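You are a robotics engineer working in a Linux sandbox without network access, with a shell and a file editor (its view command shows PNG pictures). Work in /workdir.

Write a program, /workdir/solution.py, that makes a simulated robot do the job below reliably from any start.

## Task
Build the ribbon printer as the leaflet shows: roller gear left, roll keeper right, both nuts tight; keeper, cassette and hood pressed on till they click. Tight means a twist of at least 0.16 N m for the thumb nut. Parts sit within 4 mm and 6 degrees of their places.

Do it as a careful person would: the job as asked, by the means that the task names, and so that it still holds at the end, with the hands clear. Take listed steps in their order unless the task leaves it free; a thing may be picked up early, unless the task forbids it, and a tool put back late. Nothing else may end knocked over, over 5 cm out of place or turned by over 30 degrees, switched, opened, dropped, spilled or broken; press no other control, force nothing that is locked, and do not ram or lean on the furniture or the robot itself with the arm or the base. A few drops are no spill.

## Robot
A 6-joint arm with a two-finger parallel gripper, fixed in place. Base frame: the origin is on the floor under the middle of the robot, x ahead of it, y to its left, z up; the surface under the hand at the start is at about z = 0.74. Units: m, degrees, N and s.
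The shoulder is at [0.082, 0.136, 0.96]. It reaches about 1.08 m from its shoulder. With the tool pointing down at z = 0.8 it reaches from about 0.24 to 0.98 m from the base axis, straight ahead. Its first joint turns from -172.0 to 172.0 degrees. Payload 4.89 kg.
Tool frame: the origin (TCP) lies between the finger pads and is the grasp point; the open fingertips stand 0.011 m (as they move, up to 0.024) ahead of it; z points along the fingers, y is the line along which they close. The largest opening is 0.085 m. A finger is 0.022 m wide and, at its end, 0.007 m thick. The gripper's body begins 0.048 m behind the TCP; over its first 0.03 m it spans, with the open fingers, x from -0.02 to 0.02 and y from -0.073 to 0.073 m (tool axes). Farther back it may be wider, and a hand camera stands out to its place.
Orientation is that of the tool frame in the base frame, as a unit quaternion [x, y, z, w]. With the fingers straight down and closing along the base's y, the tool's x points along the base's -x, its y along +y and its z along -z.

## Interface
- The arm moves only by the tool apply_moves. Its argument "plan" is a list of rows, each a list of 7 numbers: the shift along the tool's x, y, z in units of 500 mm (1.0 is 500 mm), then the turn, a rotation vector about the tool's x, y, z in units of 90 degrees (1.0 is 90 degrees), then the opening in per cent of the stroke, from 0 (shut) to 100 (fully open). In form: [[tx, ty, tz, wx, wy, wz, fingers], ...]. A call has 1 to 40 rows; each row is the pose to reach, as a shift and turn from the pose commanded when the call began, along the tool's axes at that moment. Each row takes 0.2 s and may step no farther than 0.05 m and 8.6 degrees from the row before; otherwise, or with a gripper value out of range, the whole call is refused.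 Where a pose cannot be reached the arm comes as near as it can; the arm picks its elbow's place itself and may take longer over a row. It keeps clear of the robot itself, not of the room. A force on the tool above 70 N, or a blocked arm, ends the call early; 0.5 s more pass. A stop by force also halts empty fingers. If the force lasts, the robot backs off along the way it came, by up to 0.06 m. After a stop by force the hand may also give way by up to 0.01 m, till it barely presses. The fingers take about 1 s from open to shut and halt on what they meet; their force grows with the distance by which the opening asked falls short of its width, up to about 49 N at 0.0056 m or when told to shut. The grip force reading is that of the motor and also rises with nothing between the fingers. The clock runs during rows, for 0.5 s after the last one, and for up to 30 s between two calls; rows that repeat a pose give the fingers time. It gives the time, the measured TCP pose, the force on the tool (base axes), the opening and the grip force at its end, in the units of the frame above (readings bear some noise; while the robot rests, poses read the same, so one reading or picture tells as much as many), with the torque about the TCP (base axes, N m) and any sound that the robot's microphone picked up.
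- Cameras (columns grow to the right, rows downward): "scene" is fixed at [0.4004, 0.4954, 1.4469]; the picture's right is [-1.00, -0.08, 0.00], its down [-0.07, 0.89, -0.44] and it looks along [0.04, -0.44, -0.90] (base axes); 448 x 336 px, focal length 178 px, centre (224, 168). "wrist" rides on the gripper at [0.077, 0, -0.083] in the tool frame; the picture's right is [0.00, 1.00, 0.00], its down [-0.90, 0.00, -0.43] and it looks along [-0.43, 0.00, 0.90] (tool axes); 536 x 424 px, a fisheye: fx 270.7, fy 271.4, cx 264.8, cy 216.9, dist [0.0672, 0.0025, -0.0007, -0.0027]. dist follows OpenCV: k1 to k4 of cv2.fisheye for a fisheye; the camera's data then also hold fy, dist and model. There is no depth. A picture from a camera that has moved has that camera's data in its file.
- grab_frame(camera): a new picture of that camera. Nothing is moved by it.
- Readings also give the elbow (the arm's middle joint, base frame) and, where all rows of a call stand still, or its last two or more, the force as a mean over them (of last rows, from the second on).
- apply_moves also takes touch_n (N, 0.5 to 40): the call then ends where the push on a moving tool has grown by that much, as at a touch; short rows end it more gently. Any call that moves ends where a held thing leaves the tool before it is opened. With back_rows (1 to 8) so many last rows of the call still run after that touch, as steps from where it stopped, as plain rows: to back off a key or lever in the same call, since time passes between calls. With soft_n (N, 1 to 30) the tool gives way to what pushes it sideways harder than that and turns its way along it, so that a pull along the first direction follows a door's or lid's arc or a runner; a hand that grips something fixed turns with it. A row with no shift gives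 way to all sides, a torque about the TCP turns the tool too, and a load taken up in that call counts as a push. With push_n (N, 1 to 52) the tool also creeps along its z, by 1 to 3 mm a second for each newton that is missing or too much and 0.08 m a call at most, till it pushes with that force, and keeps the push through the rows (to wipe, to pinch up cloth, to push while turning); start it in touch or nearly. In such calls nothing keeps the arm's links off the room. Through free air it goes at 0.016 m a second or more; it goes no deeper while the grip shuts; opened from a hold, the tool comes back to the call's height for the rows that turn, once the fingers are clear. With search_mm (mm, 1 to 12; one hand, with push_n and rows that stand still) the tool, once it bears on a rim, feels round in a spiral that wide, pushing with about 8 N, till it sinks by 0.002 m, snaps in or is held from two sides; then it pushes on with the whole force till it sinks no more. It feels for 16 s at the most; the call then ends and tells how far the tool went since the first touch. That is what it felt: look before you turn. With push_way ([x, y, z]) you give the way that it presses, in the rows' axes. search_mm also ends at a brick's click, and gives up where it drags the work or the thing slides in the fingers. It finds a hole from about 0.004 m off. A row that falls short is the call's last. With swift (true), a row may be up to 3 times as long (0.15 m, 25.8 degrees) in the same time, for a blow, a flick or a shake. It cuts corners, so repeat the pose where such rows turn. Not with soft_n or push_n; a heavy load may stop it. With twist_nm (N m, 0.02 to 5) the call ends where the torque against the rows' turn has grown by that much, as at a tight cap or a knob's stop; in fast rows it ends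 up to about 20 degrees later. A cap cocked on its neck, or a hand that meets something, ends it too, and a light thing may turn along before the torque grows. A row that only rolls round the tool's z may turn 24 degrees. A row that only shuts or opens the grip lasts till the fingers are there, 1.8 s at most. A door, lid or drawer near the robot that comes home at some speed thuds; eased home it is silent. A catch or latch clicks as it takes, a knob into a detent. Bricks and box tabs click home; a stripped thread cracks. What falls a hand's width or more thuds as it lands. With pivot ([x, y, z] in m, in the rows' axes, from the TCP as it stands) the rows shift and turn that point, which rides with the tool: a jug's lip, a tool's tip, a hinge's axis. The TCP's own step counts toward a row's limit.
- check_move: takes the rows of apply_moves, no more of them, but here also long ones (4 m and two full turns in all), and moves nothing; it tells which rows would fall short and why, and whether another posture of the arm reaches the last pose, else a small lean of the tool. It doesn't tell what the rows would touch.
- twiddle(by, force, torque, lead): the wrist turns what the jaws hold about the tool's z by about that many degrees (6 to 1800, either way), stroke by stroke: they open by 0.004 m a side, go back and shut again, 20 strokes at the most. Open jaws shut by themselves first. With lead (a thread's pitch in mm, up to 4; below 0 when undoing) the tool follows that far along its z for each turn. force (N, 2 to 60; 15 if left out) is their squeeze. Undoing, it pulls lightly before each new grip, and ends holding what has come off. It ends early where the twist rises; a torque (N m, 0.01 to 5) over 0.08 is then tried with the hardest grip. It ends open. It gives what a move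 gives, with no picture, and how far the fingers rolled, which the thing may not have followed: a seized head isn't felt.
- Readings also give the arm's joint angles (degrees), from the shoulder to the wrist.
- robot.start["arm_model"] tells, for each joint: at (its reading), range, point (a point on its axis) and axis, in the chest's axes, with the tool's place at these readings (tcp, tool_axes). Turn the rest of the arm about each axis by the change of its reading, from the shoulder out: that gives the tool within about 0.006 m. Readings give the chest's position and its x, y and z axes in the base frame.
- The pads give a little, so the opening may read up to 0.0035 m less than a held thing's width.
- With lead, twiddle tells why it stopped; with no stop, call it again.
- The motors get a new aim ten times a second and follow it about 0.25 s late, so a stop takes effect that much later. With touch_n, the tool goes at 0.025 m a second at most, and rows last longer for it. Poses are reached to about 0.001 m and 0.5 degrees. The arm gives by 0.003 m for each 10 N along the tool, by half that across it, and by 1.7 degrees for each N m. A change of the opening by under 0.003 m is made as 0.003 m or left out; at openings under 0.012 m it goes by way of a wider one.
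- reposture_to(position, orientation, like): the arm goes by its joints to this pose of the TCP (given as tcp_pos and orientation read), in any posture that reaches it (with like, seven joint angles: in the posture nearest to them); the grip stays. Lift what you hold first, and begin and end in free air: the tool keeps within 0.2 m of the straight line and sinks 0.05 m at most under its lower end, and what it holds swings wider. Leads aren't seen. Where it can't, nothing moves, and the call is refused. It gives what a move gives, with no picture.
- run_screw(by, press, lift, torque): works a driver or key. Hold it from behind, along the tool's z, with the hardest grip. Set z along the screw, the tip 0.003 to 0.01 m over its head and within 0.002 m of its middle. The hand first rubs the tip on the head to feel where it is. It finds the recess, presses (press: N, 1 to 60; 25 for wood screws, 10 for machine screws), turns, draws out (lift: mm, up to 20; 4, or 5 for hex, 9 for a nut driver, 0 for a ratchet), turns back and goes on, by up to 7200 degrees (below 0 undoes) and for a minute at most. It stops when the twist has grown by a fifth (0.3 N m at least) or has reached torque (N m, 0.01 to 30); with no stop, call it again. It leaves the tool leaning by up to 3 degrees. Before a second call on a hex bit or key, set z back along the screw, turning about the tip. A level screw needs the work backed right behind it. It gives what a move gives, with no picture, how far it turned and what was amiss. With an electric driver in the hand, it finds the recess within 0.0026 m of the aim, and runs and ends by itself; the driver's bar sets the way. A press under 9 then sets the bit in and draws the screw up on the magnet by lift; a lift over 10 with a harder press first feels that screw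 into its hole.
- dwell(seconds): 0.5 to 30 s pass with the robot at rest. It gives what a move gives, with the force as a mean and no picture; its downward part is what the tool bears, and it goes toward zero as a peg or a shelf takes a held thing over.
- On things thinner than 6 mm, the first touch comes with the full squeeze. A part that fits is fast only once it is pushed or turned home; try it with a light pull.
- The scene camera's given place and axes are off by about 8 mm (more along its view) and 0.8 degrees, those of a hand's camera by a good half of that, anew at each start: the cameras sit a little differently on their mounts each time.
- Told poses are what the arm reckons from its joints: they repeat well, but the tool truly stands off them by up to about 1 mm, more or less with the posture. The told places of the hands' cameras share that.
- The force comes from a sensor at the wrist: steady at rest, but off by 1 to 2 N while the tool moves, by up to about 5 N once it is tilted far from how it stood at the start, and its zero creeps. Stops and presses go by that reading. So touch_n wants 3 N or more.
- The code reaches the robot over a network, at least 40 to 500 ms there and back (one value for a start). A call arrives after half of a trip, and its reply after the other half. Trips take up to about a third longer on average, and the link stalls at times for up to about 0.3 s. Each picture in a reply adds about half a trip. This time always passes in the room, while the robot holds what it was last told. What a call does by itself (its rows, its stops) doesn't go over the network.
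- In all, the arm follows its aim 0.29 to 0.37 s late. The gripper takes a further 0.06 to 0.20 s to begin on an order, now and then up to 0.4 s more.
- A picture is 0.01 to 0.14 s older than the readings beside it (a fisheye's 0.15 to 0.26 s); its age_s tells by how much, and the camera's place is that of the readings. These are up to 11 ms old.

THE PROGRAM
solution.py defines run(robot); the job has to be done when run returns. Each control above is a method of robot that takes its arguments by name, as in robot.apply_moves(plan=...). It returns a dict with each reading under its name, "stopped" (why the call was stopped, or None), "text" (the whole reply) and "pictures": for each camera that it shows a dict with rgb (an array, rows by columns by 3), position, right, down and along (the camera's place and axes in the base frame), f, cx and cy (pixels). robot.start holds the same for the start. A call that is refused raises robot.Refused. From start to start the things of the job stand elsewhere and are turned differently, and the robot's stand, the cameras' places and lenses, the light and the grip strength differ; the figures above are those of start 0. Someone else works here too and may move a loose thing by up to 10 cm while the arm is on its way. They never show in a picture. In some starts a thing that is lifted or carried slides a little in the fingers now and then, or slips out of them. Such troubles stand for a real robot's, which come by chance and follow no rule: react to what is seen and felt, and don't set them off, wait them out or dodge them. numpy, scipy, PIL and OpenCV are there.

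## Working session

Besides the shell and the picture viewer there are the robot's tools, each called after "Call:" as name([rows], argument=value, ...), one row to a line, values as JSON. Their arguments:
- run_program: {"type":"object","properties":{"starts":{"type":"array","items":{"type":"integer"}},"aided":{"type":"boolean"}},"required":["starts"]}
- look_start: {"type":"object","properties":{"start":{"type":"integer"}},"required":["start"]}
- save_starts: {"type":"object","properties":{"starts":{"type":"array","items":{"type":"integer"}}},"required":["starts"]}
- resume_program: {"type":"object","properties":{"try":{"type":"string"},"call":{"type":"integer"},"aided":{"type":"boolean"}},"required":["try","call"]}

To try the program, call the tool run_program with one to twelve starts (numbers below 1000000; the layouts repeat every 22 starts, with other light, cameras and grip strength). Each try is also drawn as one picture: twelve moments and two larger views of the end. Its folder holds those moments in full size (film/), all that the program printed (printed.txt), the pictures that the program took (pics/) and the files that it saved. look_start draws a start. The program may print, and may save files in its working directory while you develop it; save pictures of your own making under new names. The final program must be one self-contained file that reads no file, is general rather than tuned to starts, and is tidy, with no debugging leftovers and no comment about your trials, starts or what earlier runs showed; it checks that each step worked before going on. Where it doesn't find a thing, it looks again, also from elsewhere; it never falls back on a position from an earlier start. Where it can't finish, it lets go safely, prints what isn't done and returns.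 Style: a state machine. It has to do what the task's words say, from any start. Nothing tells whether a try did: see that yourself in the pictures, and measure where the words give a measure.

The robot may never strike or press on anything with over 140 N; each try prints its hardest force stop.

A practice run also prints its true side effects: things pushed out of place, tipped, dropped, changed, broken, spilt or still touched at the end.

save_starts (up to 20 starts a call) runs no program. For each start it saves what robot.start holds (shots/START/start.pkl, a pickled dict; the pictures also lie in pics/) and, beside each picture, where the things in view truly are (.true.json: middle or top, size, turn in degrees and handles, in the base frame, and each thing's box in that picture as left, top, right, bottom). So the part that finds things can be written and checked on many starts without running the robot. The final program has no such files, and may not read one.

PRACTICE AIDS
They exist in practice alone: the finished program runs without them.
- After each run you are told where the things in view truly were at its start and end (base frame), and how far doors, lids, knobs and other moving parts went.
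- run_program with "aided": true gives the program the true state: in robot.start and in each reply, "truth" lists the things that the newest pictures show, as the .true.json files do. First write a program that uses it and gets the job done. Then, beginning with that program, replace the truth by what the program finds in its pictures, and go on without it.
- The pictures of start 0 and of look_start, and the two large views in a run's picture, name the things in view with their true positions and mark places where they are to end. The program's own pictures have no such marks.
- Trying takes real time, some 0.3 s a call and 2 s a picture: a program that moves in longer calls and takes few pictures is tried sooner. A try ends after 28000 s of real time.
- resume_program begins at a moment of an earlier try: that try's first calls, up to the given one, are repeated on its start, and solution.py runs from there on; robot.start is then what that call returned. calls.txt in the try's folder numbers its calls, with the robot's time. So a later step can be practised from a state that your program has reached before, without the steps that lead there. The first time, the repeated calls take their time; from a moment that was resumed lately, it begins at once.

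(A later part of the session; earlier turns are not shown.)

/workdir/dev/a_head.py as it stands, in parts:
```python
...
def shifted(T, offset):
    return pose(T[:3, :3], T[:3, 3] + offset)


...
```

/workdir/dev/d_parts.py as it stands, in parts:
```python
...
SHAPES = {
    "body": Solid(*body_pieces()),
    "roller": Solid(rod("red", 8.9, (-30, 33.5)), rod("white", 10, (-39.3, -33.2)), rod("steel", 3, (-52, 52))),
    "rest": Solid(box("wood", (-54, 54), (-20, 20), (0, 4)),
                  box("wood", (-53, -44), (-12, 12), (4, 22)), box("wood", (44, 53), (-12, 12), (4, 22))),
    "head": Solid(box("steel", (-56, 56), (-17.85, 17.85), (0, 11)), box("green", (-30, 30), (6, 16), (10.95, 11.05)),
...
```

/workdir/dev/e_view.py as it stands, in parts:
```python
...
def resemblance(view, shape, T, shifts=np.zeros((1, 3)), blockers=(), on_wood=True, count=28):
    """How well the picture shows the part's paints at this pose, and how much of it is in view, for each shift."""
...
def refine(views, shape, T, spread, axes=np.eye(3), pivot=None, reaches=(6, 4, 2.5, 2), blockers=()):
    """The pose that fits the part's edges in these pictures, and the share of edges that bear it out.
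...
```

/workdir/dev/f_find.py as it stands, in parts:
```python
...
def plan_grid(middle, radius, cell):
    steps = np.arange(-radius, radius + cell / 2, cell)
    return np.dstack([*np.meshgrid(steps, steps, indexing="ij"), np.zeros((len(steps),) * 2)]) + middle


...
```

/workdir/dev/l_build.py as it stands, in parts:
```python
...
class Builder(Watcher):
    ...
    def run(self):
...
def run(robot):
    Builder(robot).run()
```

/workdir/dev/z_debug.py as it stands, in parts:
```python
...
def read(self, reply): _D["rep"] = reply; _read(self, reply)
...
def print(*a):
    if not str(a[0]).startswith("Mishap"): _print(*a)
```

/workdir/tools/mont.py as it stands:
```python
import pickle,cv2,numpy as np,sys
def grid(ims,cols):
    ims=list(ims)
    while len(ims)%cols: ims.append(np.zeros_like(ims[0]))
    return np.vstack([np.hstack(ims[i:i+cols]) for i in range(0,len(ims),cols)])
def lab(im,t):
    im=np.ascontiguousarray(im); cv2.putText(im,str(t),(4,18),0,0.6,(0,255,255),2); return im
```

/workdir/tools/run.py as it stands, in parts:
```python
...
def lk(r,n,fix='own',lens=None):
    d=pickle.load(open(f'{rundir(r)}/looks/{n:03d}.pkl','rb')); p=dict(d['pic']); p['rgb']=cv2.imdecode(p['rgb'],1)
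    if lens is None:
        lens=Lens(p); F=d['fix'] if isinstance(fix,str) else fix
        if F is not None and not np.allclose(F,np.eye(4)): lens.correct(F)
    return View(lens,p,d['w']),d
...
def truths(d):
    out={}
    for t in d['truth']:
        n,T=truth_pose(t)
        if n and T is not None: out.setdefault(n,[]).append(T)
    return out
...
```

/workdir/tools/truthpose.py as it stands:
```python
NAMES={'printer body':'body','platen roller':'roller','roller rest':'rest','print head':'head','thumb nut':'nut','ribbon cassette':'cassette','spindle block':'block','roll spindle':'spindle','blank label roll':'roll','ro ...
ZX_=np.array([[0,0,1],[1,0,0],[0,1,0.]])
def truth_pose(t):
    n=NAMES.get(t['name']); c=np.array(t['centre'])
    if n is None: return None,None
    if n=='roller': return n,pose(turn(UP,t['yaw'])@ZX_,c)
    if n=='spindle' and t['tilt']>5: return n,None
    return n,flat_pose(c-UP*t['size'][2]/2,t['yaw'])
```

View /workdir/out/a.png

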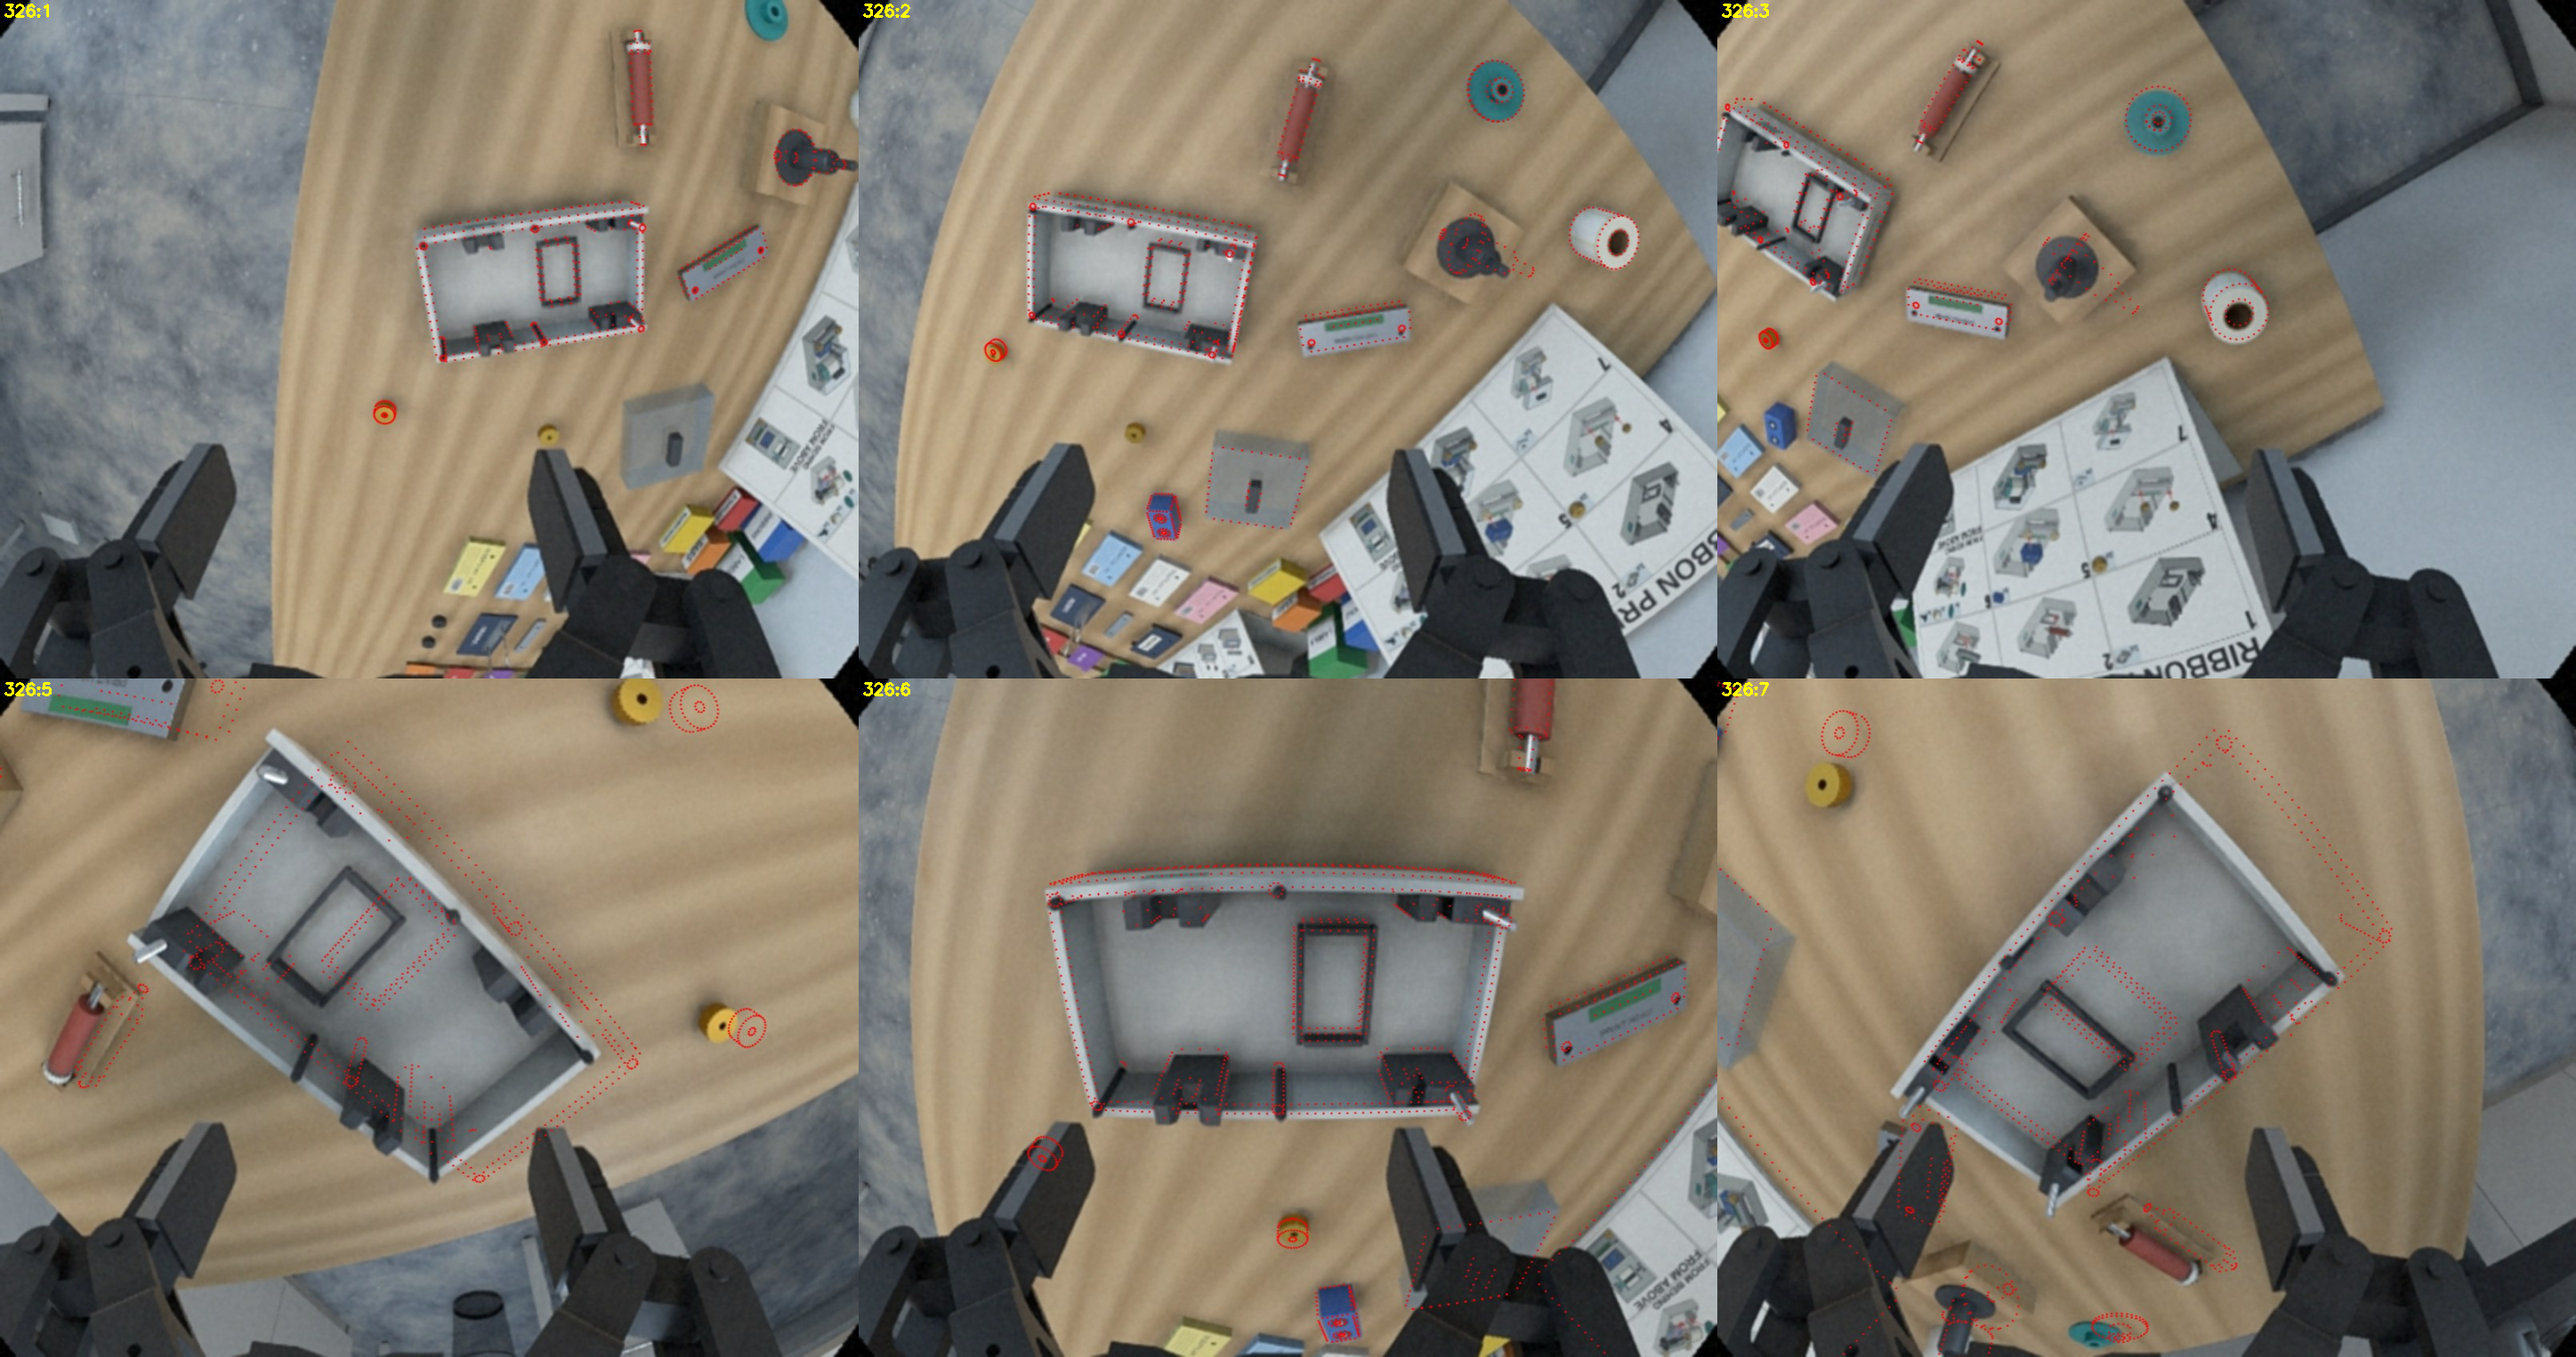

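```bash
cd /workdir; cat dev/e_view.py; cat tools/run.py
```

```text
# ---------------------------------------------------------------- pictures

# Logarithms of brightness, red/green and blue/green, each against the table's wood: middle and spread.
PAINTS = {
    "wood": ((-0.15, 0.01, -0.01), (0.6, 0.06, 0.08)),
    "shell": ((0.0, -0.185, 0.27), (0.45, 0.07, 0.08)),
    "steel": ((0.15, -0.21, 0.32), (0.55, 0.07, 0.08)),
    "mirror": ((-0.72, -0.03, 0.04), (0.25, 0.08, 0.1)),
    "dark": ((-1.1, -0.23, 0.33), (0.42, 0.1, 0.11)),
    "glass": ((-0.07, -0.16, 0.24), (0.3, 0.07, 0.08)),
    "tinted": ((-0.02, -0.255, 0.335), (0.3, 0.06, 0.07)),
    "white": ((0.4, -0.18, 0.24), (0.38, 0.07, 0.08)),
    "paper": ((0.15, -0.18, 0.25), (0.75, 0.07, 0.09)),
    "red": ((-0.57, 0.5, 0.15), (0.6, 0.2, 0.12)),
    "blue": ((-0.55, -0.5, 0.76), (0.7, 0.25, 0.18)),
    "teal": ((-0.45, -1.1, 0.31), (0.7, 0.45, 0.11)),
    "green": ((-0.4, -0.6, 0.03), (0.6, 0.24, 0.14)),
    "brass": ((-0.25, 0.08, -0.8), (0.8, 0.13, 0.36)),
    "hub": ((-0.5, -0.28, 0.42), (0.4, 0.13, 0.17)),
    "hole": ((-1.8, -0.1, -0.1), (0.85, 1.1, 0.9)),
}
# Upright steel mirrors the table, and glass takes on the colour of the printer under it.
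GUISES = {"steel": ("mirror", 0.7), "glass": ("tinted", 1.0)}
PICTURE_SIZE = (424, 536)
CAMERA_SEAT = pose(turn(vec(0, 1, 0), -25.47) @ turn(UP, 90), (0.077, 0, -0.083))


class Lens:
    """The hand camera: its fisheye, and its true seat on the tool against the told one."""

    def __init__(self, picture):
        self.focal = vec(picture["f"], picture["fy"])
        self.centre = vec(picture["cx"], picture["cy"])
        self.bend = np.r_[np.array(picture["dist"])[::-1], 1.0]
        self.fix = np.eye(4)
        self.doubt = 8 * MM
        self.masks = {}

    @staticmethod
    def told(picture):
        axes = np.column_stack([picture["right"], picture["down"], picture["along"]])
        return pose(Rotation.from_matrix(axes).as_matrix(), picture["position"])

    @property
    def seat(self):
        return CAMERA_SEAT @ self.fix

    def correct(self, fix):
        self.fix, self.doubt, self.masks = fix, 1.5 * MM, {}

    def project(self, points):
        radius = np.hypot(points[..., 0], points[..., 1]) + 1e-12
        angle = np.minimum(np.arctan2(radius, points[..., 2]), 1.3)
        return self.centre + self.focal * points[..., :2] * (angle * np.polyval(self.bend, angle ** 2) / radius)[..., None]

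    def rays(self, pixels):
        flat = (pixels - self.centre) / self.focal
        radius = np.linalg.norm(flat, axis=-1, keepdims=True) + 1e-12
        angle = radius
        for _ in range(6):
            angle = radius / np.polyval(self.bend, angle ** 2)
        return np.concatenate([np.sin(angle) * flat / radius, np.cos(angle)], axis=-1)

    def clear_pixels(self, opening):
        """The pixels that show neither the hand nor the rim of the picture."""
        key = 2 * round(opening / MM / 2)
        if key not in self.masks:
            rows, columns = np.mgrid[2:PICTURE_SIZE[0]:4, 2:PICTURE_SIZE[1]:4]
            rays = self.rays(np.column_stack([columns.ravel(), rows.ravel()]))
            hand = Solid(*[p for p in hand_shape(key).pieces if p[0] != "camera"])
            clear = (hand.cast(self.seat[:3, 3], rays @ self.seat[:3, :3].T)[1] < 0) & (rays[:, 2] > 0.46)
            clear = cv2.resize(clear.reshape(rows.shape).astype(np.uint8), PICTURE_SIZE[::-1],
                               interpolation=cv2.INTER_NEAREST)
            size = 1 + 2 * round(self.doubt / 0.12 * self.focal[0])
            self.masks[key] = cv2.erode(clear, np.ones((size, size), np.uint8), borderValue=0) > 0
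        return self.masks[key]


class View:
    """One picture of the hand camera."""

    def __init__(self, lens, picture, opening):
        self.lens, self.opening = lens, opening
        self.told = lens.told(picture)
        self.tool = self.told @ inverse(CAMERA_SEAT)
        self.rgb = cv2.GaussianBlur(np.asarray(picture["rgb"], np.float32), (0, 0), 0.6)
        logs = np.log(cv2.GaussianBlur(self.rgb, (0, 0), 0.6) + 4)
        tones = np.dstack([logs.mean(axis=2), logs[..., 0] - logs[..., 1], logs[..., 2] - logs[..., 1]])
        woody = (np.abs(tones[..., 1] - 0.25) < 0.22) & (np.abs(tones[..., 2] + 0.35) < 0.25) & (tones[..., 0] > 3.4)
        self.tones = tones - (np.median(tones[woody], axis=0) if woody.sum() > 2000 else np.float32([4.7, 0.18, -0.3]))
        self.maps = {}

    @property
    def camera(self):
        return self.told @ self.lens.fix

    @property
    def eye(self):
        return self.camera[:3, 3]

    def project(self, points):
        return self.lens.project(apply(inverse(self.camera), points))

    def shows(self, pixels):
        index = np.clip(np.rint(pixels), 0, np.array(PICTURE_SIZE[::-1]) - 1).astype(int)
        return self.lens.clear_pixels(self.opening)[index[..., 1], index[..., 0]]

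    def likeness(self, paint):
        """From 0 to 1 for each pixel: how much it looks like this paint."""
        if paint not in self.maps:
            middle, spread = np.float32(PAINTS[paint])
            self.maps[paint] = 1 / (1 + (((self.tones - middle) / spread) ** 2).sum(axis=2) ** 2 / 4)
            if paint in GUISES:
                guise, weight = GUISES[paint]
                self.maps[paint] = np.maximum(self.maps[paint], weight * self.likeness(guise))
        return self.maps[paint]

    def sample(self, paint, pixels):
        return pick(self.likeness(paint), pixels)


def pick(image, pixels, order=cv2.INTER_LINEAR):
    """The image's values at a table of pixel places."""
    return cv2.remap(image, np.ascontiguousarray(pixels, np.float32), None, order, borderMode=cv2.BORDER_REPLICATE)


def unhidden(view, points, blockers):
    """Which points no other thing hides; the blockers are pairs of shape and pose."""
    free = np.ones(len(points), bool)
    for shape, T in blockers:
        into = inverse(T)
        eye = apply(into, view.eye)
        sight = apply(into, points) - eye
        depth = np.linalg.norm(sight, axis=1)
        near = np.linalg.norm(np.cross(sight, shape.centre - eye), axis=1) < (shape.radius + 2 * MM) * depth
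        if near.any():
            free[near] &= (1 - shape.cast(eye, sight[near])[0]) * depth[near] < 1.5 * MM
    return free


def resemblance(view, shape, T, shifts=np.zeros((1, 3)), blockers=(), on_wood=True, count=28):
    """How well the picture shows the part's paints at this pose, and how much of it is in view, for each shift."""
    points, paints = shape.probes(apply(inverse(T), view.eye), count)
    points = apply(T, points)
    free = unhidden(view, points, blockers)
    pixels = view.project(points[free] + shifts[:, None, :])
    shown = view.shows(pixels)
    names, counts = np.unique(paints[paints != "none"], return_counts=True)
    total, weights = np.zeros(len(shifts)), np.zeros(len(shifts))
    for paint, weight in [*zip(names, counts ** 0.35 / (counts ** 0.35).sum()), ("none", 0.6)]:
        group = paints[free] == paint
        if not group.any() or not len(names):
            continue
        like = view.sample(names[counts.argmax()] if paint == "none" else paint, pixels[:, group])
        if paint == "none" and names[counts.argmax()] != "wood":
            like = (1 - like + view.sample("wood", pixels[:, group])) / 2 if on_wood else 1 - like
        total += weight * (like * shown[:, group] + 0.5 * ~shown[:, group]).mean(axis=1)
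        weights += weight
    return total / np.maximum(weights, 1e-9), shown.sum(axis=1) / len(points)


class EdgeMatch:
    """A part's edges at a guessed pose, each paired with the likeliest edge in the picture."""

    def __init__(self, view, shape, T, reach, blockers=()):
        self.view = view
        eye = apply(inverse(T), view.eye)
        step = np.clip(4 * np.linalg.norm(eye - shape.centre) / view.lens.focal[0], 1 * MM, shape.radius / 8)
        points, tangents, left, right = shape.edges(eye, max(step, shape.radius / 45))
        world, tangents = apply(T, points), tangents @ T[:3, :3].T
        across = np.cross(world - view.eye, tangents)
        across *= 0.01 * MM / (np.linalg.norm(across, axis=1, keepdims=True) + 1e-12)
        pixels = view.project(world)
        along = view.project(world + tangents * 0.01 * MM) - pixels
        along /= np.linalg.norm(along, axis=1, keepdims=True) + 1e-12
        normals = along[:, ::-1] * (-1, 1)
        normals *= np.sign((normals * (view.project(world + across) - pixels)).sum(axis=1))[:, None]
        keep = view.shows(pixels) & unhidden(view, world + across * 100, blockers) \
            & unhidden(view, world - across * 100, blockers)
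        self.share = keep.sum() / max(len(keep), 1)
        self.points, self.normals, self.targets = points[keep], normals[keep], pixels[keep]
        self.telling = (left != right)[keep]
        self.weights = np.zeros(len(self.points))
        if keep.any():
            self._snap(along[keep], left[keep], right[keep], reach)

    def _snap(self, along, left, right, reach):
        offsets = np.arange(-reach - 3, reach + 3.01, 0.5)
        line = self.targets[:, None] + self.normals[:, None] * offsets[:, None]
        colours = sum(pick(self.view.rgb, line + k * along[:, None], cv2.INTER_CUBIC) for k in (-1, 0, 1)) / 3
        change = colours[:, 2:] - colours[:, :-2]
        grey = change.mean(axis=2, keepdims=True)
        strength = np.sqrt(grey[..., 0] ** 2 + 2 * ((change - grey) ** 2).sum(axis=2))[:, 3:-3]
        agree = np.ones(strength.shape)
        for paint in set(left) | set(right):
            if paint == "none":
                continue
            like = self.view.sample(paint, line)
            for side, other, here, there in ((left, right, like[:, 8:], like[:, :-8]),
                                             (right, left, like[:, :-8], like[:, 8:])):
                mine = side == paint
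                agree[mine] *= 0.15 + 0.85 * here[mine]
                lone = mine & (other == "none") & (paint != "wood")
                agree[lone] *= 1 - 0.5 * there[lone]
        offsets = offsets[4:-4]
        peak = (strength[:, 1:-1] > strength[:, :-2]) & (strength[:, 1:-1] >= strength[:, 2:])
        merit = (strength ** 0.8 * agree * np.exp(-0.5 * (offsets / (0.7 * reach)) ** 2))[:, 1:-1] * peak
        i, j = np.arange(len(merit)), merit.argmax(axis=1) + 1
        before, best, after = strength[i, j - 1], strength[i, j], strength[i, j + 1]
        finer = np.clip(0.5 * (before - after) / (before - 2 * best + after - 1e-9), -0.5, 0.5)
        self.targets = self.targets + self.normals * (offsets[j] + 0.5 * finer)[:, None]
        self.weights = np.clip((best - 2) / 8, 0, 1) * np.clip(3 * agree[i, j], 0, 1) * peak.any(axis=1)

    def misses(self, T, camera=None):
        """Pixels between each edge and its partner, with the part at this pose."""
        into = inverse(self.view.camera if camera is None else camera)
        return ((self.view.lens.project(apply(into @ T, self.points)) - self.targets) * self.normals).sum(axis=1)

    def support(self, T):
        """The share of the part's clear edges that the picture bears out."""
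        if not self.telling.any():
            return 0.0
        return float((self.weights * (np.abs(self.misses(T)) < 1.2))[self.telling].mean())


def descend(misses, weights, x, scale, rounds=4):
    """Robust least squares for x, which is counted in units of its expected spread."""
    for _ in range(rounds):
        r = misses(x)
        J = np.column_stack([(misses(x + 1e-3 * e) - r) / 1e-3 for e in np.eye(len(x))])
        w = weights / (1 + (r / scale) ** 2)
        w = w / (1 + w.sum() / 60) / 0.6 ** 2
        x = x - np.linalg.solve(J.T @ (J * w[:, None]) + np.eye(len(x)), J.T @ (w * r) + x)
    return x


def nudged(T, change, axes, pivot):
    """The pose shifted by change[:3] (m) and turned by change[3:] (degrees), in these axes and about the pivot."""
    R = rotation(axes @ np.radians(change[3:]))
    return pose(R, pivot - R @ pivot + axes @ change[:3]) @ T


def refine(views, shape, T, spread, axes=np.eye(3), pivot=None, reaches=(6, 4, 2.5, 2), blockers=()):
    """The pose that fits the part's edges in these pictures, and the share of edges that bear it out.

    The spread tells how far off the guess may be: millimetres along the axes, then degrees about them."""
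    spread = np.array(spread, float) * (MM, MM, MM, 1, 1, 1)
    free = np.eye(6)[:, spread > 0] * spread[:, None]
    pivot = apply(T, shape.centre) if pivot is None else pivot

    def at(x):
        return nudged(T, free @ x, axes, pivot)

    x, matches = np.zeros(free.shape[1]), []
    for reach in reaches:
        matches = [EdgeMatch(view, shape, at(x), reach, blockers) for view in views]
        weights = np.concatenate([m.weights for m in matches])
        if weights.sum() < 4:
            return at(x), 0.0
        x = descend(lambda y: np.concatenate([m.misses(at(y)) for m in matches]), weights, x, reach / 4)
    counts = [m.telling.sum() + 1e-9 for m in matches]
    return at(x), float(np.average([m.support(at(x)) for m in matches], weights=counts))


def calibrate(lens, views, shape, T):
    """Finds the camera's true seat from pictures of one standing part, and gives that part's pose."""
    fix, pivot = lens.fix, T[:3, 3]

    def at(x):
        slack = 0.25 * MM * x[9:].reshape(-1, 3)
        part = nudged(T, vec(8 * MM * x[6], 8 * MM * x[7], 0, 0, 0, 3 * x[8]), np.eye(3), pivot)
        return fix @ pose(rotation(np.radians(0.6 * x[3:6])), 6 * MM * x[:3]), part, slack

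    def misses(x):
        seat, part, slack = at(x)
        return np.concatenate([m.misses(shifted(part, s), m.view.told @ seat) for m, s in zip(matches, slack)])

    x = np.zeros(9 + 3 * len(views))
    own = [refine([view], shape, T, (10, 10, 8, 1, 1, 3), reaches=(14, 9, 6, 4, 2.5))[0] for view in views]
    matches = [EdgeMatch(view, shape, part, 2) for view, part in zip(views, own)]
    weights = np.concatenate([m.weights for m in matches])
    for scale in (30, 3, 1, 0.5):
        x = descend(lambda y: 4 * misses(y), weights, x, 4 * scale, rounds=3)
    lens.correct(at(x)[0])
    return at(x)[1]
# exec(open('tools/run.py').read()); v,d=lk('011_start9',3)
import sys,time,pickle,re; sys.path.insert(0,'/workdir/tools')
import glob as _g
exec(''.join(open(f).read() for f in sorted(_g.glob('/workdir/dev/[a-l]_*.py')))+open('/workdir/tools/truthpose.py').read())
from mont import *
np.set_printoptions(suppress=True,linewidth=200,precision=3)
_L={}
def rundir(r): return sorted(_g.glob(f'/workdir/runs/{r}*'))[-1]
def lk(r,n,fix='own',lens=None):
    d=pickle.load(open(f'{rundir(r)}/looks/{n:03d}.pkl','rb')); p=dict(d['pic']); p['rgb']=cv2.imdecode(p['rgb'],1)
    if lens is None:
        lens=Lens(p); F=d['fix'] if isinstance(fix,str) else fix
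        if F is not None and not np.allclose(F,np.eye(4)): lens.correct(F)
    return View(lens,p,d['w']),d
def draw(v,items,k=2,mask=False,crop=None):
    im=np.clip(255*(np.maximum(v.rgb,0)/255.)**0.8,0,255).astype(np.uint8)[...,::-1].copy()
    if mask: im[~v.lens.clear_pixels(v.opening),0]=160
    im=cv2.resize(im,None,fx=k,fy=k,interpolation=cv2.INTER_CUBIC)
    for sh,T,*c in items:
        eye=apply(inverse(T),v.eye); P=sh.edges(eye,max(1*MM,min(sh.radius/8,np.linalg.norm(eye)/70)))[0]
        for u in (v.project(apply(T,P))+0.5)*k-0.5: cv2.circle(im,(int(u[0]*16),int(u[1]*16)),10,c[0] if c else (0,0,255),-1,cv2.LINE_AA,4)
    if crop: im=im[crop[2]*k:crop[3]*k,crop[0]*k:crop[1]*k]
    return im
def truths(d):
    out={}
    for t in d['truth']:
        n,T=truth_pose(t)
        if n and T is not None: out.setdefault(n,[]).append(T)
    return out
def scene_of(r,n):
    """scene as it was at look n (chart rebuilt from the first looks)"""
    s=int(rundir(r).split('start')[-1]); st=pickle.load(open(f'/workdir/shots/{s%22}/start.pkl','rb'))
    v,d=lk(r,n); sc=Scene(Kinematics(st),d['table']); V=[]
    log=open(rundir(r)+'/log.txt').read(); m=len(re.findall(r'^   look',log[:log.index('take_stock')],re.M))
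    sc.poses=dict(lk(r,m+1)[1]['poses']); sc.chart([lk(r,k,lens=v.lens)[0] for k in range(1,m)]); sc.poses=dict(d['poses'])
    return sc,Planner(sc)
def mapimg(sc,marks=(),k=3):
    im=np.zeros(sc.bare.shape+(3,),np.uint8)+40; im[sc.seen]=(60,60,160); im[sc.bare]=(120,170,200); im[sc.to_clutter==0]=(0,0,255)
    im=cv2.resize(im,None,fx=k,fy=k,interpolation=cv2.INTER_NEAREST)
    def px(P): return (((P[:,:2]-sc.grid[0,0,:2])/sc.CELL+0.5)*k)[:,::-1].astype(int)
    for n,T in sc.poses.items():
        for u in px(apply(T,skin_of(kind_of(n)))): cv2.circle(im,tuple(u),0,(200,80,0),-1)
        cv2.putText(im,n,tuple(px(T[None,:3,3])[0]),0,0.4,(0,0,0))
    for p in marks: cv2.circle(im,tuple(px(np.array([p]))[0]),3,(0,255,0),-1)
    c=px(sc.model.base[None])[0]; cv2.circle(im,tuple(c),int(0.92/sc.CELL*k),(255,255,255),1)
    ys,xs=np.nonzero(cv2.resize(sc.bare.astype(np.uint8),None,fx=k,fy=k)); return im[max(0,ys.min()-20):ys.max()+20,max(0,xs.min()-20):xs.max()+20][::-1,::-1].copy()
```

```bash
cd /workdir; cat dev/f_find.py; cat dev/z_debug.py
```

```text
# ---------------------------------------------------------------- finding things

def stance(name, tilt=0.0, lift=0.0, about=(1, 0, 0)):
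    """The thing's pose over a point of the table, tipped about a level axis and resting on its lowest point."""
    R = turn(about, tilt)
    shape = SHAPES[name]
    foot = (shape.skin(4 * MM) @ R.T)[:, 2].min() if tilt else 0.0
    return pose(R, UP * (lift * MM - foot) - (R @ shape.centre) * (1, 1, 0))


class Looks:
    """What to look for: the ways a thing may stand, the turns worth trying and the paints that give it away.

    Cues are paints with the size (mm) of their patches; the ring is a paint round a dark hole, with its radius."""

    def __init__(self, stances, turns, cues, height, roam, ring=None):
        self.stances, self.turns, self.cues, self.ring = stances, turns, cues, ring
        self.height, self.roam = height * MM, roam * MM


LOOKS = {
    "body": Looks([stance("body")], range(0, 360, 12), {"shell": 45, "dark": 45}, 20, 45),
    "roller": Looks([stance("roller", 90, 9), stance("roller", 90)], range(0, 360, 10), {"red": 18}, 19, 9),
    "head": Looks([stance("head")], range(0, 360, 10), {"green": 16, "steel": 22}, 11, 14),
    "nut": Looks([stance("nut")], [0], {"brass": 7}, 12, 5),
    "cassette": Looks([stance("cassette")], range(0, 180, 10), {"blue": 18}, 20, 12),
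    "block": Looks([stance("block")], (0, 30, 60), {"hole": 3}, 28, 3, ("wood", 15)),
    "spindle": Looks([stance("spindle", tilt) for tilt in (0, 48, 62, 76, 90, 107)], range(0, 360, 12),
                     {"dark": 16, "wood": 40}, 35, 30),
    "roll": Looks([stance("roll")], [0], {"hole": 9}, 49, 10, ("white", 20)),
    "keeper": Looks([stance("keeper")], [0], {"teal": 16}, 4, 8),
    "reel": Looks([stance("reel", 90)], range(0, 360, 12), {"white": 18, "teal": 30}, 29, 24),
    "hood": Looks([stance("hood")], range(0, 180, 10), {"dark": 11, "glass": 28}, 44, 12),
}


def plan_grid(middle, radius, cell):
    steps = np.arange(-radius, radius + cell / 2, cell)
    return np.dstack([*np.meshgrid(steps, steps, indexing="ij"), np.zeros((len(steps),) * 2)]) + middle


def likely_spots(view, looks, table, near, within, most):
    """Places on the table where the picture shows the thing's telling paints."""
    cell = max(2, min(looks.cues.values()) / 4) * MM
    grid = plan_grid(vec(near[0], near[1], table + looks.height), within, cell)
    pixels = view.project(grid)
    shown = view.shows(pixels) & (np.linalg.norm(grid - view.eye, axis=2) < 2.2 * (view.eye[2] - table))
    merit = np.ones(shown.shape)
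    for paint, blur in looks.cues.items():
        merit *= ndimage.gaussian_filter(view.sample(paint, pixels) * shown, blur * MM / cell)
    if looks.ring:
        paint, radius = looks.ring
        maps = np.dstack([view.sample(paint, pixels), pick(view.tones, pixels)[..., 0]])
        ring = np.array([np.roll(maps, np.rint(heading(a)[:2] * radius * MM / cell).astype(int), (0, 1))
                         for a in range(0, 360, 30)])
        dip = cv2.blur(np.clip(np.sort(ring[..., 1], axis=0)[1] - maps[..., 1], 0, 1), (3, 3))
        merit *= dip * ring[..., 0].mean(axis=0) ** 3
    size = 1 + int(2 * max(8, min(looks.cues.values())) * MM / cell)
    peaks = (merit == ndimage.maximum_filter(merit, size)) & (merit > max(0.005, 0.1 * merit.max()))
    best = np.argsort(-merit[peaks])[:most]
    return grid[peaks][best] * (1, 1, 0) + UP * table


def best_stance(view, name, spot, blockers):
    """The pose round this spot at which the picture looks most like the thing."""
    looks, shape = LOOKS[name], SHAPES[name]

    def tried(base, place, yaw, roam):
        shifts = plan_grid(np.zeros(3), roam, roam / 3).reshape(-1, 3)
        score, share = resemblance(view, shape, flat_pose(place, yaw) @ base, shifts, blockers)
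        i = (score * np.minimum(1, 0.6 + share)).argmax()
        return score[i], base, place + shifts[i], yaw

    found = []
    for base in looks.stances:
        upright_rod = shape.round.all() and abs(base[2, 2]) > 0.99
        found += [tried(base, spot, yaw, looks.roam) for yaw in ([0] if upright_rod else looks.turns)]
    finer = []
    for _, base, place, yaw in sorted(found, key=lambda f: -f[0])[:4]:
        best = max((tried(base, place, yaw + d, looks.roam / 3) for d in (-4, 0, 4)), key=lambda f: f[0])
        finer.append(tried(*best[1:], looks.roam / 9))
    score, base, place, yaw = max(finer, key=lambda f: f[0])
    return score, flat_pose(place, yaw) @ base


def sightings(view, name, table, near, within, blockers, hints=()):
    """Poses near this point at which the picture may show the thing, each with a score from 0 to 1."""
    shape, found = SHAPES[name], []
    spread = (6, 6, 3, 6, 6, 6) if name == "spindle" else (6, 6, 0, 0, 0, 6)
    for spot in [*hints, *likely_spots(view, LOOKS[name], table, near, within, 6)]:
        score, T = best_stance(view, name, spot, blockers)
        if score < 0.45:
            continue
        # Wood on wood shows its turn by its edges alone.
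        guesses = [flat_pose(T[:3, 3], yaw) for yaw in range(0, 90, 7)] if name == "block" else [T]
        T, support = max((refine([view], shape, T, spread, blockers=blockers) for T in guesses), key=lambda f: f[1])
        score, share = resemblance(view, shape, T, blockers=blockers)
        if share[0] > 0.4:
            found.append((score[0] * support * min(1, 0.3 + share[0]), T))
    return found


def orientations(name, count=110):
    """Orientations spread evenly over all the ways in which the thing may lie."""
    spins = [0] if is_round(name) else range(0, 180 if name in HALF_TURN_ALIKE else 360, 20)
    tilts = np.degrees(np.arccos(np.linspace(1, 0 if name in ("roll", "hood") else -1, count)))
    return [turn(UP, 137.5 * k) @ turn(vec(1, 0, 0), tilt) @ turn(UP, spin)
            for k, tilt in enumerate(tilts) for spin in spins]


def any_poses(views, name, middle, blockers, most=16):
    """Poses of any kind round this point at which the pictures look most like the thing."""
    shape = SHAPES[name]
    cube = np.array(list(itertools.product((-1, 0, 1), repeat=3)))
    nudges = [np.eye(3)] + [turn(axis, angle) for axis in np.eye(3) for angle in (-8, 8)]

    def tried(R, place, roam):
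        T = pose(R, place - R @ shape.centre)
        likes = [resemblance(view, shape, T, cube * roam, blockers, on_wood=False, count=18) for view in views]
        scores = np.mean([score * np.minimum(1, 0.6 + share) for score, share in likes], axis=0)
        return scores.max(), R, place + cube[scores.argmax()] * roam

    chosen = []
    for _, R, place in sorted((tried(R, middle, shape.radius / 6) for R in orientations(name)), key=lambda f: -f[0]):
        axes = [2] if is_round(name) else [0, 2]
        if all(max(angle_between(R[:, i], T[:3, i]) for i in axes) > 25 for T in chosen):
            for roam in shape.radius / vec(8, 12, 24):
                _, R, place = max((tried(nudge @ R, place, roam) for nudge in nudges), key=lambda f: f[0])
            chosen.append(pose(R, place - R @ shape.centre))
            if len(chosen) == most:
                break
    return chosen


def find_leaflet(views, near, blockers):
    """The leaflet's pose, from the line near this point of the table where printed paper meets wood; or None."""
    cell, best = 0.005, (0.02, None)
    grid = plan_grid(near, 0.7, cell)
    maps, count = np.zeros(grid.shape, np.float32), np.zeros(grid.shape[:2] + (1,), np.float32)
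    for view in views:
        pixels = view.project(grid)
        shown = view.shows(pixels)
        shown[shown] = unhidden(view, grid[shown], blockers)
        brightness = view.tones[..., 0]
        ink = np.float32(cv2.blur(brightness, (9, 9)) - brightness > 0.06)
        layers = [view.sample("white", pixels), view.sample("wood", pixels), pick(ink, pixels)]
        maps += np.dstack(layers) * shown[..., None]
        count += shown[..., None]
    maps /= np.maximum(count, 1)
    for yaw in range(0, 360, 3):
        turned = (grid - near) @ turn(UP, yaw).T
        paper, wood, ink = np.moveaxis(pick(maps, turned[..., 1::-1] / cell + (len(grid) - 1) / 2), 2, 0)
        merit = np.roll(cv2.blur(paper, (11, 85)), -6, axis=1) * np.roll(cv2.blur(wood, (3, 85)), 2, axis=1)
        merit *= np.minimum(1, 10 * np.roll(cv2.blur(ink, (31, 61)), -20, axis=1))
        merit *= (turned @ heading(yaw + 90) > 0) / (1 + (np.linalg.norm(turned, axis=2) / 0.35) ** 4)
        if merit.max() > best[0]:
            foot = turned.reshape(-1, 3)[merit.argmax()] + near
            best = merit.max(), flat_pose(foot, yaw) @ pose(turn(vec(1, 0, 0), 54))
    if best[1] is None:
        return None
    axes = turn(UP, bearing(best[1][:3, 0]))
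    guesses = [shifted(best[1], axes[:, 0] * along) for along in np.arange(-0.105, 0.11, 0.015)]
    fits = [refine(views, SHAPES["leaflet"], T, (10, 8, 0, 0, 0, 2), axes, T[:3, 3], (8, 5, 3), blockers) for T in guesses]
    return max(fits, key=lambda fit: fit[1])[0]


# ======== debug layer (development only)
import os, time, pickle, traceback
np.set_printoptions(suppress=True, linewidth=200)
_LOG = open("log.txt", "w"); os.makedirs("looks", exist_ok=True)
_D = dict(n=0, t=0.0, b=None, view=None, raw=[], truth={}, calls=0)
def log(*a): _LOG.write(" ".join(map(str, a)) + "\n"); _LOG.flush()
def _r(v, k=1): return "[" + " ".join(f"{x:.{k}f}" for x in np.ravel(v)) + "]"
def _rel(A, B):
    D = inverse(A) @ B; return _r(D[:3, 3] * 1000, 2) + _r(np.degrees(rotvec_of(D[:3, :3])), 1)
def _flush():
    v, b = _D["view"], _D["b"]
    if v is None or b is None: return
    _D["view"] = None
    im = cv2.resize(np.clip(255 * (np.maximum(v.rgb, 0) / 255.) ** 0.8, 0, 255).astype(np.uint8)[..., ::-1], None, fx=2, fy=2, interpolation=cv2.INTER_CUBIC)
    items = [(n, T, (0, 0, 255)) for n, T in b.scene.poses.items()] + ([(b.held, v.tool @ b.grasp, (0, 255, 255))] if b.held else [])
    for n, T, c in items:
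        sh = shape_of(n); eye = apply(inverse(T), v.eye)
        if np.linalg.norm(eye - sh.centre) > 0.7: continue
        P = apply(T, sh.edges(eye, max(1 * MM, min(sh.radius / 8, np.linalg.norm(eye - sh.centre) / 50)))[0]); P = P[unhidden(v, P, b.hiding(v, n))]
        for u in (v.project(P) + 0.5) * 2 - 0.5: cv2.circle(im, (int(u[0] * 16), int(u[1] * 16)), 10, c, -1, cv2.LINE_AA, 4)
    cv2.imwrite(f"looks/{_D['n']:03d}.jpg", im, [1, 88])
class _Guard(BaseException): pass
_call = Arm.call
def call(self, control, **kw):
    if _D["rep"]["t"] > GUARD[0]: raise _Guard("guard: time")
    _flush(); T0 = self.tool; h = len(self.heard); out = _call(self, control, **kw); _D["calls"] += 1
    o = {k: (v if not isinstance(v, list) else _r(v, 2)) for k, v in kw.items() if k != "plan"}; rep = _D["rep"]
    log(f"   {rep['t']:.0f}s", control[:5], len(kw.get("plan", [])), o or "", "d", _r((self.tool - T0)[:3, 3] * 1000), f"z{(self.tool[2, 3] - 0.74) * 1000:.1f}", *(("F", _r(self.force), "M", _r(rep["wrist_torque"], 2)) if o or self.stopped or np.linalg.norm(self.force) > 5 else ()), f"w{self.opening * 1000:.1f}/{rep['gripper_force']:.0f}",
        (self.stopped or "").split(';')[0][:110].replace('the force on the tool changed by as much as was asked','TOUCH'), self.heard[h:] or "", {k: v for k, v in rep.items() if k not in _KEYS and not k.startswith('stopped')} or "")
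    return out
Arm.call = call
_KEYS = {"stopped", "text", "t", "tcp_pos", "orientation", "ft_force", "wrist_torque", "gripper_width", "gripper_force", "joint angles", "elbow", "chest position", "chest axes", "pictures", "truth", "heard", "mean force", "joints allow a turn about the tool's z of"}
_read = Arm._read
def read(self, reply): _D["rep"] = reply; _read(self, reply)
Arm._read = read
class _Spy:
    def __init__(s, robot): s.r = robot
    def __getattr__(s, k): return getattr(s.r, k)
    def grab_frame(s, **kw):
        o = s.r.grab_frame(**kw); _D["pic"] = o["pictures"]["wrist"]; _D["truth"] = o.get("truth") or []; return o
_look = Arm.look
def look(self):
    _flush(); v = _look(self); _D["n"] += 1; _D["view"] = v; b = _D["b"]; p = dict(_D["pic"]); p["rgb"] = cv2.imencode(".png", p["rgb"])[1]
    pickle.dump(dict(pic=p, w=self.opening, fix=self.lens.fix, poses=dict(b.scene.poses), held=b.held, grasp=b.grasp, table=b.scene.table, truth=_D["truth"]), open(f"looks/{_D['n']:03d}.pkl", "wb"))
    log("   look", _D["n"]); return v
Arm.look = look
_fit = Watcher.fit
def fit(self, name, views, T, *a, **k):
    F, s = _fit(self, name, views, T, *a, **k)
    _D.setdefault("best", []).append((s, bool(a)))
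    if not _D.get("quiet"): log(f"     fit {name} {s:.2f}", _rel(T, F))
    return F, s
Watcher.fit = fit
_sweep = Watcher.sweep
def sweep(self, names, radius):
    v, sc = _sweep(self, names, radius); log("     NOTE sweep", len(v), *[f"{k}={x:.2f}" for k, x in sc.items() if x < 0.5]); return v, sc
Watcher.sweep = sweep
_search = Watcher.search
def search(self, name): log("     NOTE search", name, _D["n"]); _search(self, name); log("     NOTE found", _D["n"])
Watcher.search = search
_examine = Watcher.examine
def examine(self, name, point):
    _D["quiet"] = True; _D["best"] = []; ok = _examine(self, name, point); _D["quiet"] = False
    T = self.scene.poses.get(name); best = sorted(_D["best"], key=lambda f: -f[0])
    log(f"     NOTE ex {_D['n']} {ok}", *([f"up{_r(T[2, :3], 2)} z{(self.scene.middle(name)[2] - self.scene.table) * 1000:.0f}"] if ok else []), f"flat {max([s for s, k in best if not k], default=0):.2f} free {max([s for s, k in best if k], default=0):.2f}"); return ok
Watcher.examine = examine
_glance = Watcher.glance
def glance(self, view, name, *a):
    P = dict(self.scene.poses); _D["quiet"] = True; _glance(self, view, name, *a); _D["quiet"] = False
    for k in P:
        if apart(P[k], self.scene.poses[k])[0] > 0.0025: log("     NOTE glance", k, _D["n"], _rel(P[k], self.scene.poses[k]))
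Watcher.glance = glance
_ti = Trouble.__init__
def ti(self, m, weight=1):
    _ti(self, m, weight); log("     NOTE !!", _D["n"], m); _D["troubles"] = _D.get("troubles", 0) + (weight if not m.startswith("DROP") else 0)
    if _D["troubles"] >= GUARD[1]: raise _Guard("guard: troubles")
GUARD = [2600, 12]
Trouble.__init__ = ti
_gauge = Watcher.gauge_grasp
def gauge(self, view, **k):
    G = self.grasp; ok = _gauge(self, view, **k); D = self.grasp @ inverse(G)
    log(f"     grasp {ok}", _r((apply(self.grasp, shape_of(self.held).centre) - apply(G, shape_of(self.held).centre)) * 1000, 2), _r(np.degrees(rotvec_of(D[:3, :3])))); return ok
Watcher.gauge_grasp = gauge
_TN = {'printer body': 'body', 'platen roller': 'roller', 'print head': 'head', 'thumb nut': 'nut', 'ribbon cassette': 'cassette', 'spindle block': 'block', 'roll spindle': 'spindle', 'blank label roll': 'roll', 'roll keeper': 'keeper', 'roll hood': 'hood'}
def _truth(kinds):
    out = []; body = [t for t in _D["truth"] if t["name"] == "printer body"]
    for t in _D["truth"]:
        if _TN.get(t["name"]) in kinds:
            c = np.array(t["centre"]); y = t["yaw"]
            if body and np.linalg.norm(c - body[0]["centre"]) < 0.12: c = apply(inverse(flat_pose(np.array(body[0]["centre"]) - UP * 0.034, body[0]["yaw"])), c); y = wrap(y - body[0]["yaw"])
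            out.append(f"{_TN[t['name']]} {_r(c * 1000, 0)} yaw {y:.0f} tilt {t['tilt']}")
    return "; ".join(out)
def _wrap(name):
    f = getattr(Builder, name)
    def g(self, *a):
        _D["b"] = self; t0 = time.process_time(); job = self.todo[0] if self.todo else None
        log(f"{name} {job.part if job else ''}", *a)
        try: r = f(self, *a); _flush()
        except (ArithmeticError, LookupError, ValueError, TypeError, AttributeError, NameError, cv2.error): log("     NOTE BUG", traceback.format_exc().replace("\n", "|")[-500:]); print("BUG"); raise
        if name == "tighten": log(f"     above seat {((self.arm.tool - self.seat @ NUT_GRIP)[2, 3] - 0.035) * 1000:.1f}")
        if name in ("insert", "press") and self.held: log(f"     above seat {self.above_seat * 1000:.1f}")
        if name == "plan" and r == self.reach: log(f"     cost {self.move.cost:.1f} lean {lean_of(self.move.pick):.0f}/{lean_of(self.move.place):.0f} {self.move.hold.use} up{self.move.goal[2, 2]:.1f} open {self.move.opening * 1000:.0f} final {self.final}")
        if name == "feel_table": log("     table", round(self.scene.table, 4), "seat", _r(self.arm.lens.seat[:3, 3] * 1000))
        if name == "verify" and _D["truth"]: log("     TRUTH", _truth((kind_of(job.part),) if job.part != "reel" else ("spindle", "roll", "keeper")))
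        if time.process_time() - t0 > 4: log(f"     cpu {time.process_time() - t0:.0f}")
        return r
    g.__name__ = name; setattr(Builder, name, g)
for _n, _f in list(vars(Builder).items()):
    if callable(_f) and _n in STATES: _wrap(_n)
def run(robot):
    b = Builder(_Spy(robot)); _D["b"] = b
    if ONLY: b.todo = [j for j in b.todo if j.part in ONLY]
    try: b.run()
    except (Exception, _Guard): log(traceback.format_exc()); print("CRASH", traceback.format_exc()[-300:])
    _flush(); log("END", _D["rep"]["t"], "left", [j.part for j in b.todo], _truth(set(_TN.values())))
import builtins; _print = builtins.print
def print(*a):
    if not str(a[0]).startswith("Mishap"): _print(*a)
```

```bash
cd /workdir; grep -h "     table" runs/02[0-6]*/log.txt | awk '{print $4,$5,$6}' | tr -d '[]' | python -c "
import sys,numpy as np
a=np.loadtxt(sys.stdin)-[77,0,-83]; a=np.unique(a.round(0),axis=0); print(len(a),a.std(0),np.abs(a).max(0)); print(a[np.argsort(-np.linalg.norm(a,axis=1))[:6]])"
cat > /tmp/cal.py <<'E'
exec(open('/workdir/tools/run.py').read())
def seen_near(view, shape, T):
    shifts = plan_grid(np.zeros(3), 0.04, 0.004).reshape(-1, 3)
    guesses = [T, shifted(T, shifts[resemblance(view, shape, T, shifts)[0].argmax()])]
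    fits=[refine([view], shape, guess, (10, 10, 8, 1, 1, 3), reaches=(14, 9, 6, 4, 2.5)) for guess in guesses]
    print([ (np.round((f[0]-T)[:3,3]*1000,1),round(f[1],2)) for f in fits])
    return max(fits, key=lambda f: f[1])[0]
v,d=lk('026_start326',5); T=d['poses']['body']
for n in (1,2,5,6,7):
    w=lk('026_start326',n,lens=v.lens)[0]; seen_near(w,SHAPES['body'],T)
print(T, truths(d)['body'])
E
python /tmp/cal.py
```

```text
39 [2.79334232 3.07905909 5.14343891] [ 6.  8. 11.]
[[-4.  0. 11.]
 [ 1. -3. 10.]
 [-2. -4.  9.]
 [-6.  3.  7.]
 [-2. -3. -9.]
 [-1. -5. -8.]]
[(array([-0.2, -0.5,  2.2]), 0.93), (array([-0.2, -0.5,  2.2]), 0.93)]
[(array([3.5, 2.1, 3. ]), 0.94), (array([3.5, 2.1, 3. ]), 0.93)]
[(array([ 0.6,  4.4, 20.2]), 0.11), (array([-23.3,  14.9,   3.6]), 0.82)]
[(array([0.7, 1.6, 3.6]), 0.92), (array([0.7, 1.6, 3.7]), 0.92)]
[(array([ 6.6, -6.1,  3.1]), 0.36), (array([-6.6, 27.3,  4.1]), 0.93)]
[[-0.925  0.38   0.     0.657]
 [-0.38  -0.925  0.     0.242]
 [ 0.     0.     1.     0.74 ]
 [ 0.     0.     0.     1.   ]] [array([[-0.921,  0.391,  0.   ,  0.65 ],
       [-0.391, -0.921,  0.   ,  0.255],
       [ 0.   ,  0.   ,  1.   ,  0.74 ],
       [ 0.   ,  0.   ,  0.   ,  1.   ]])]
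```

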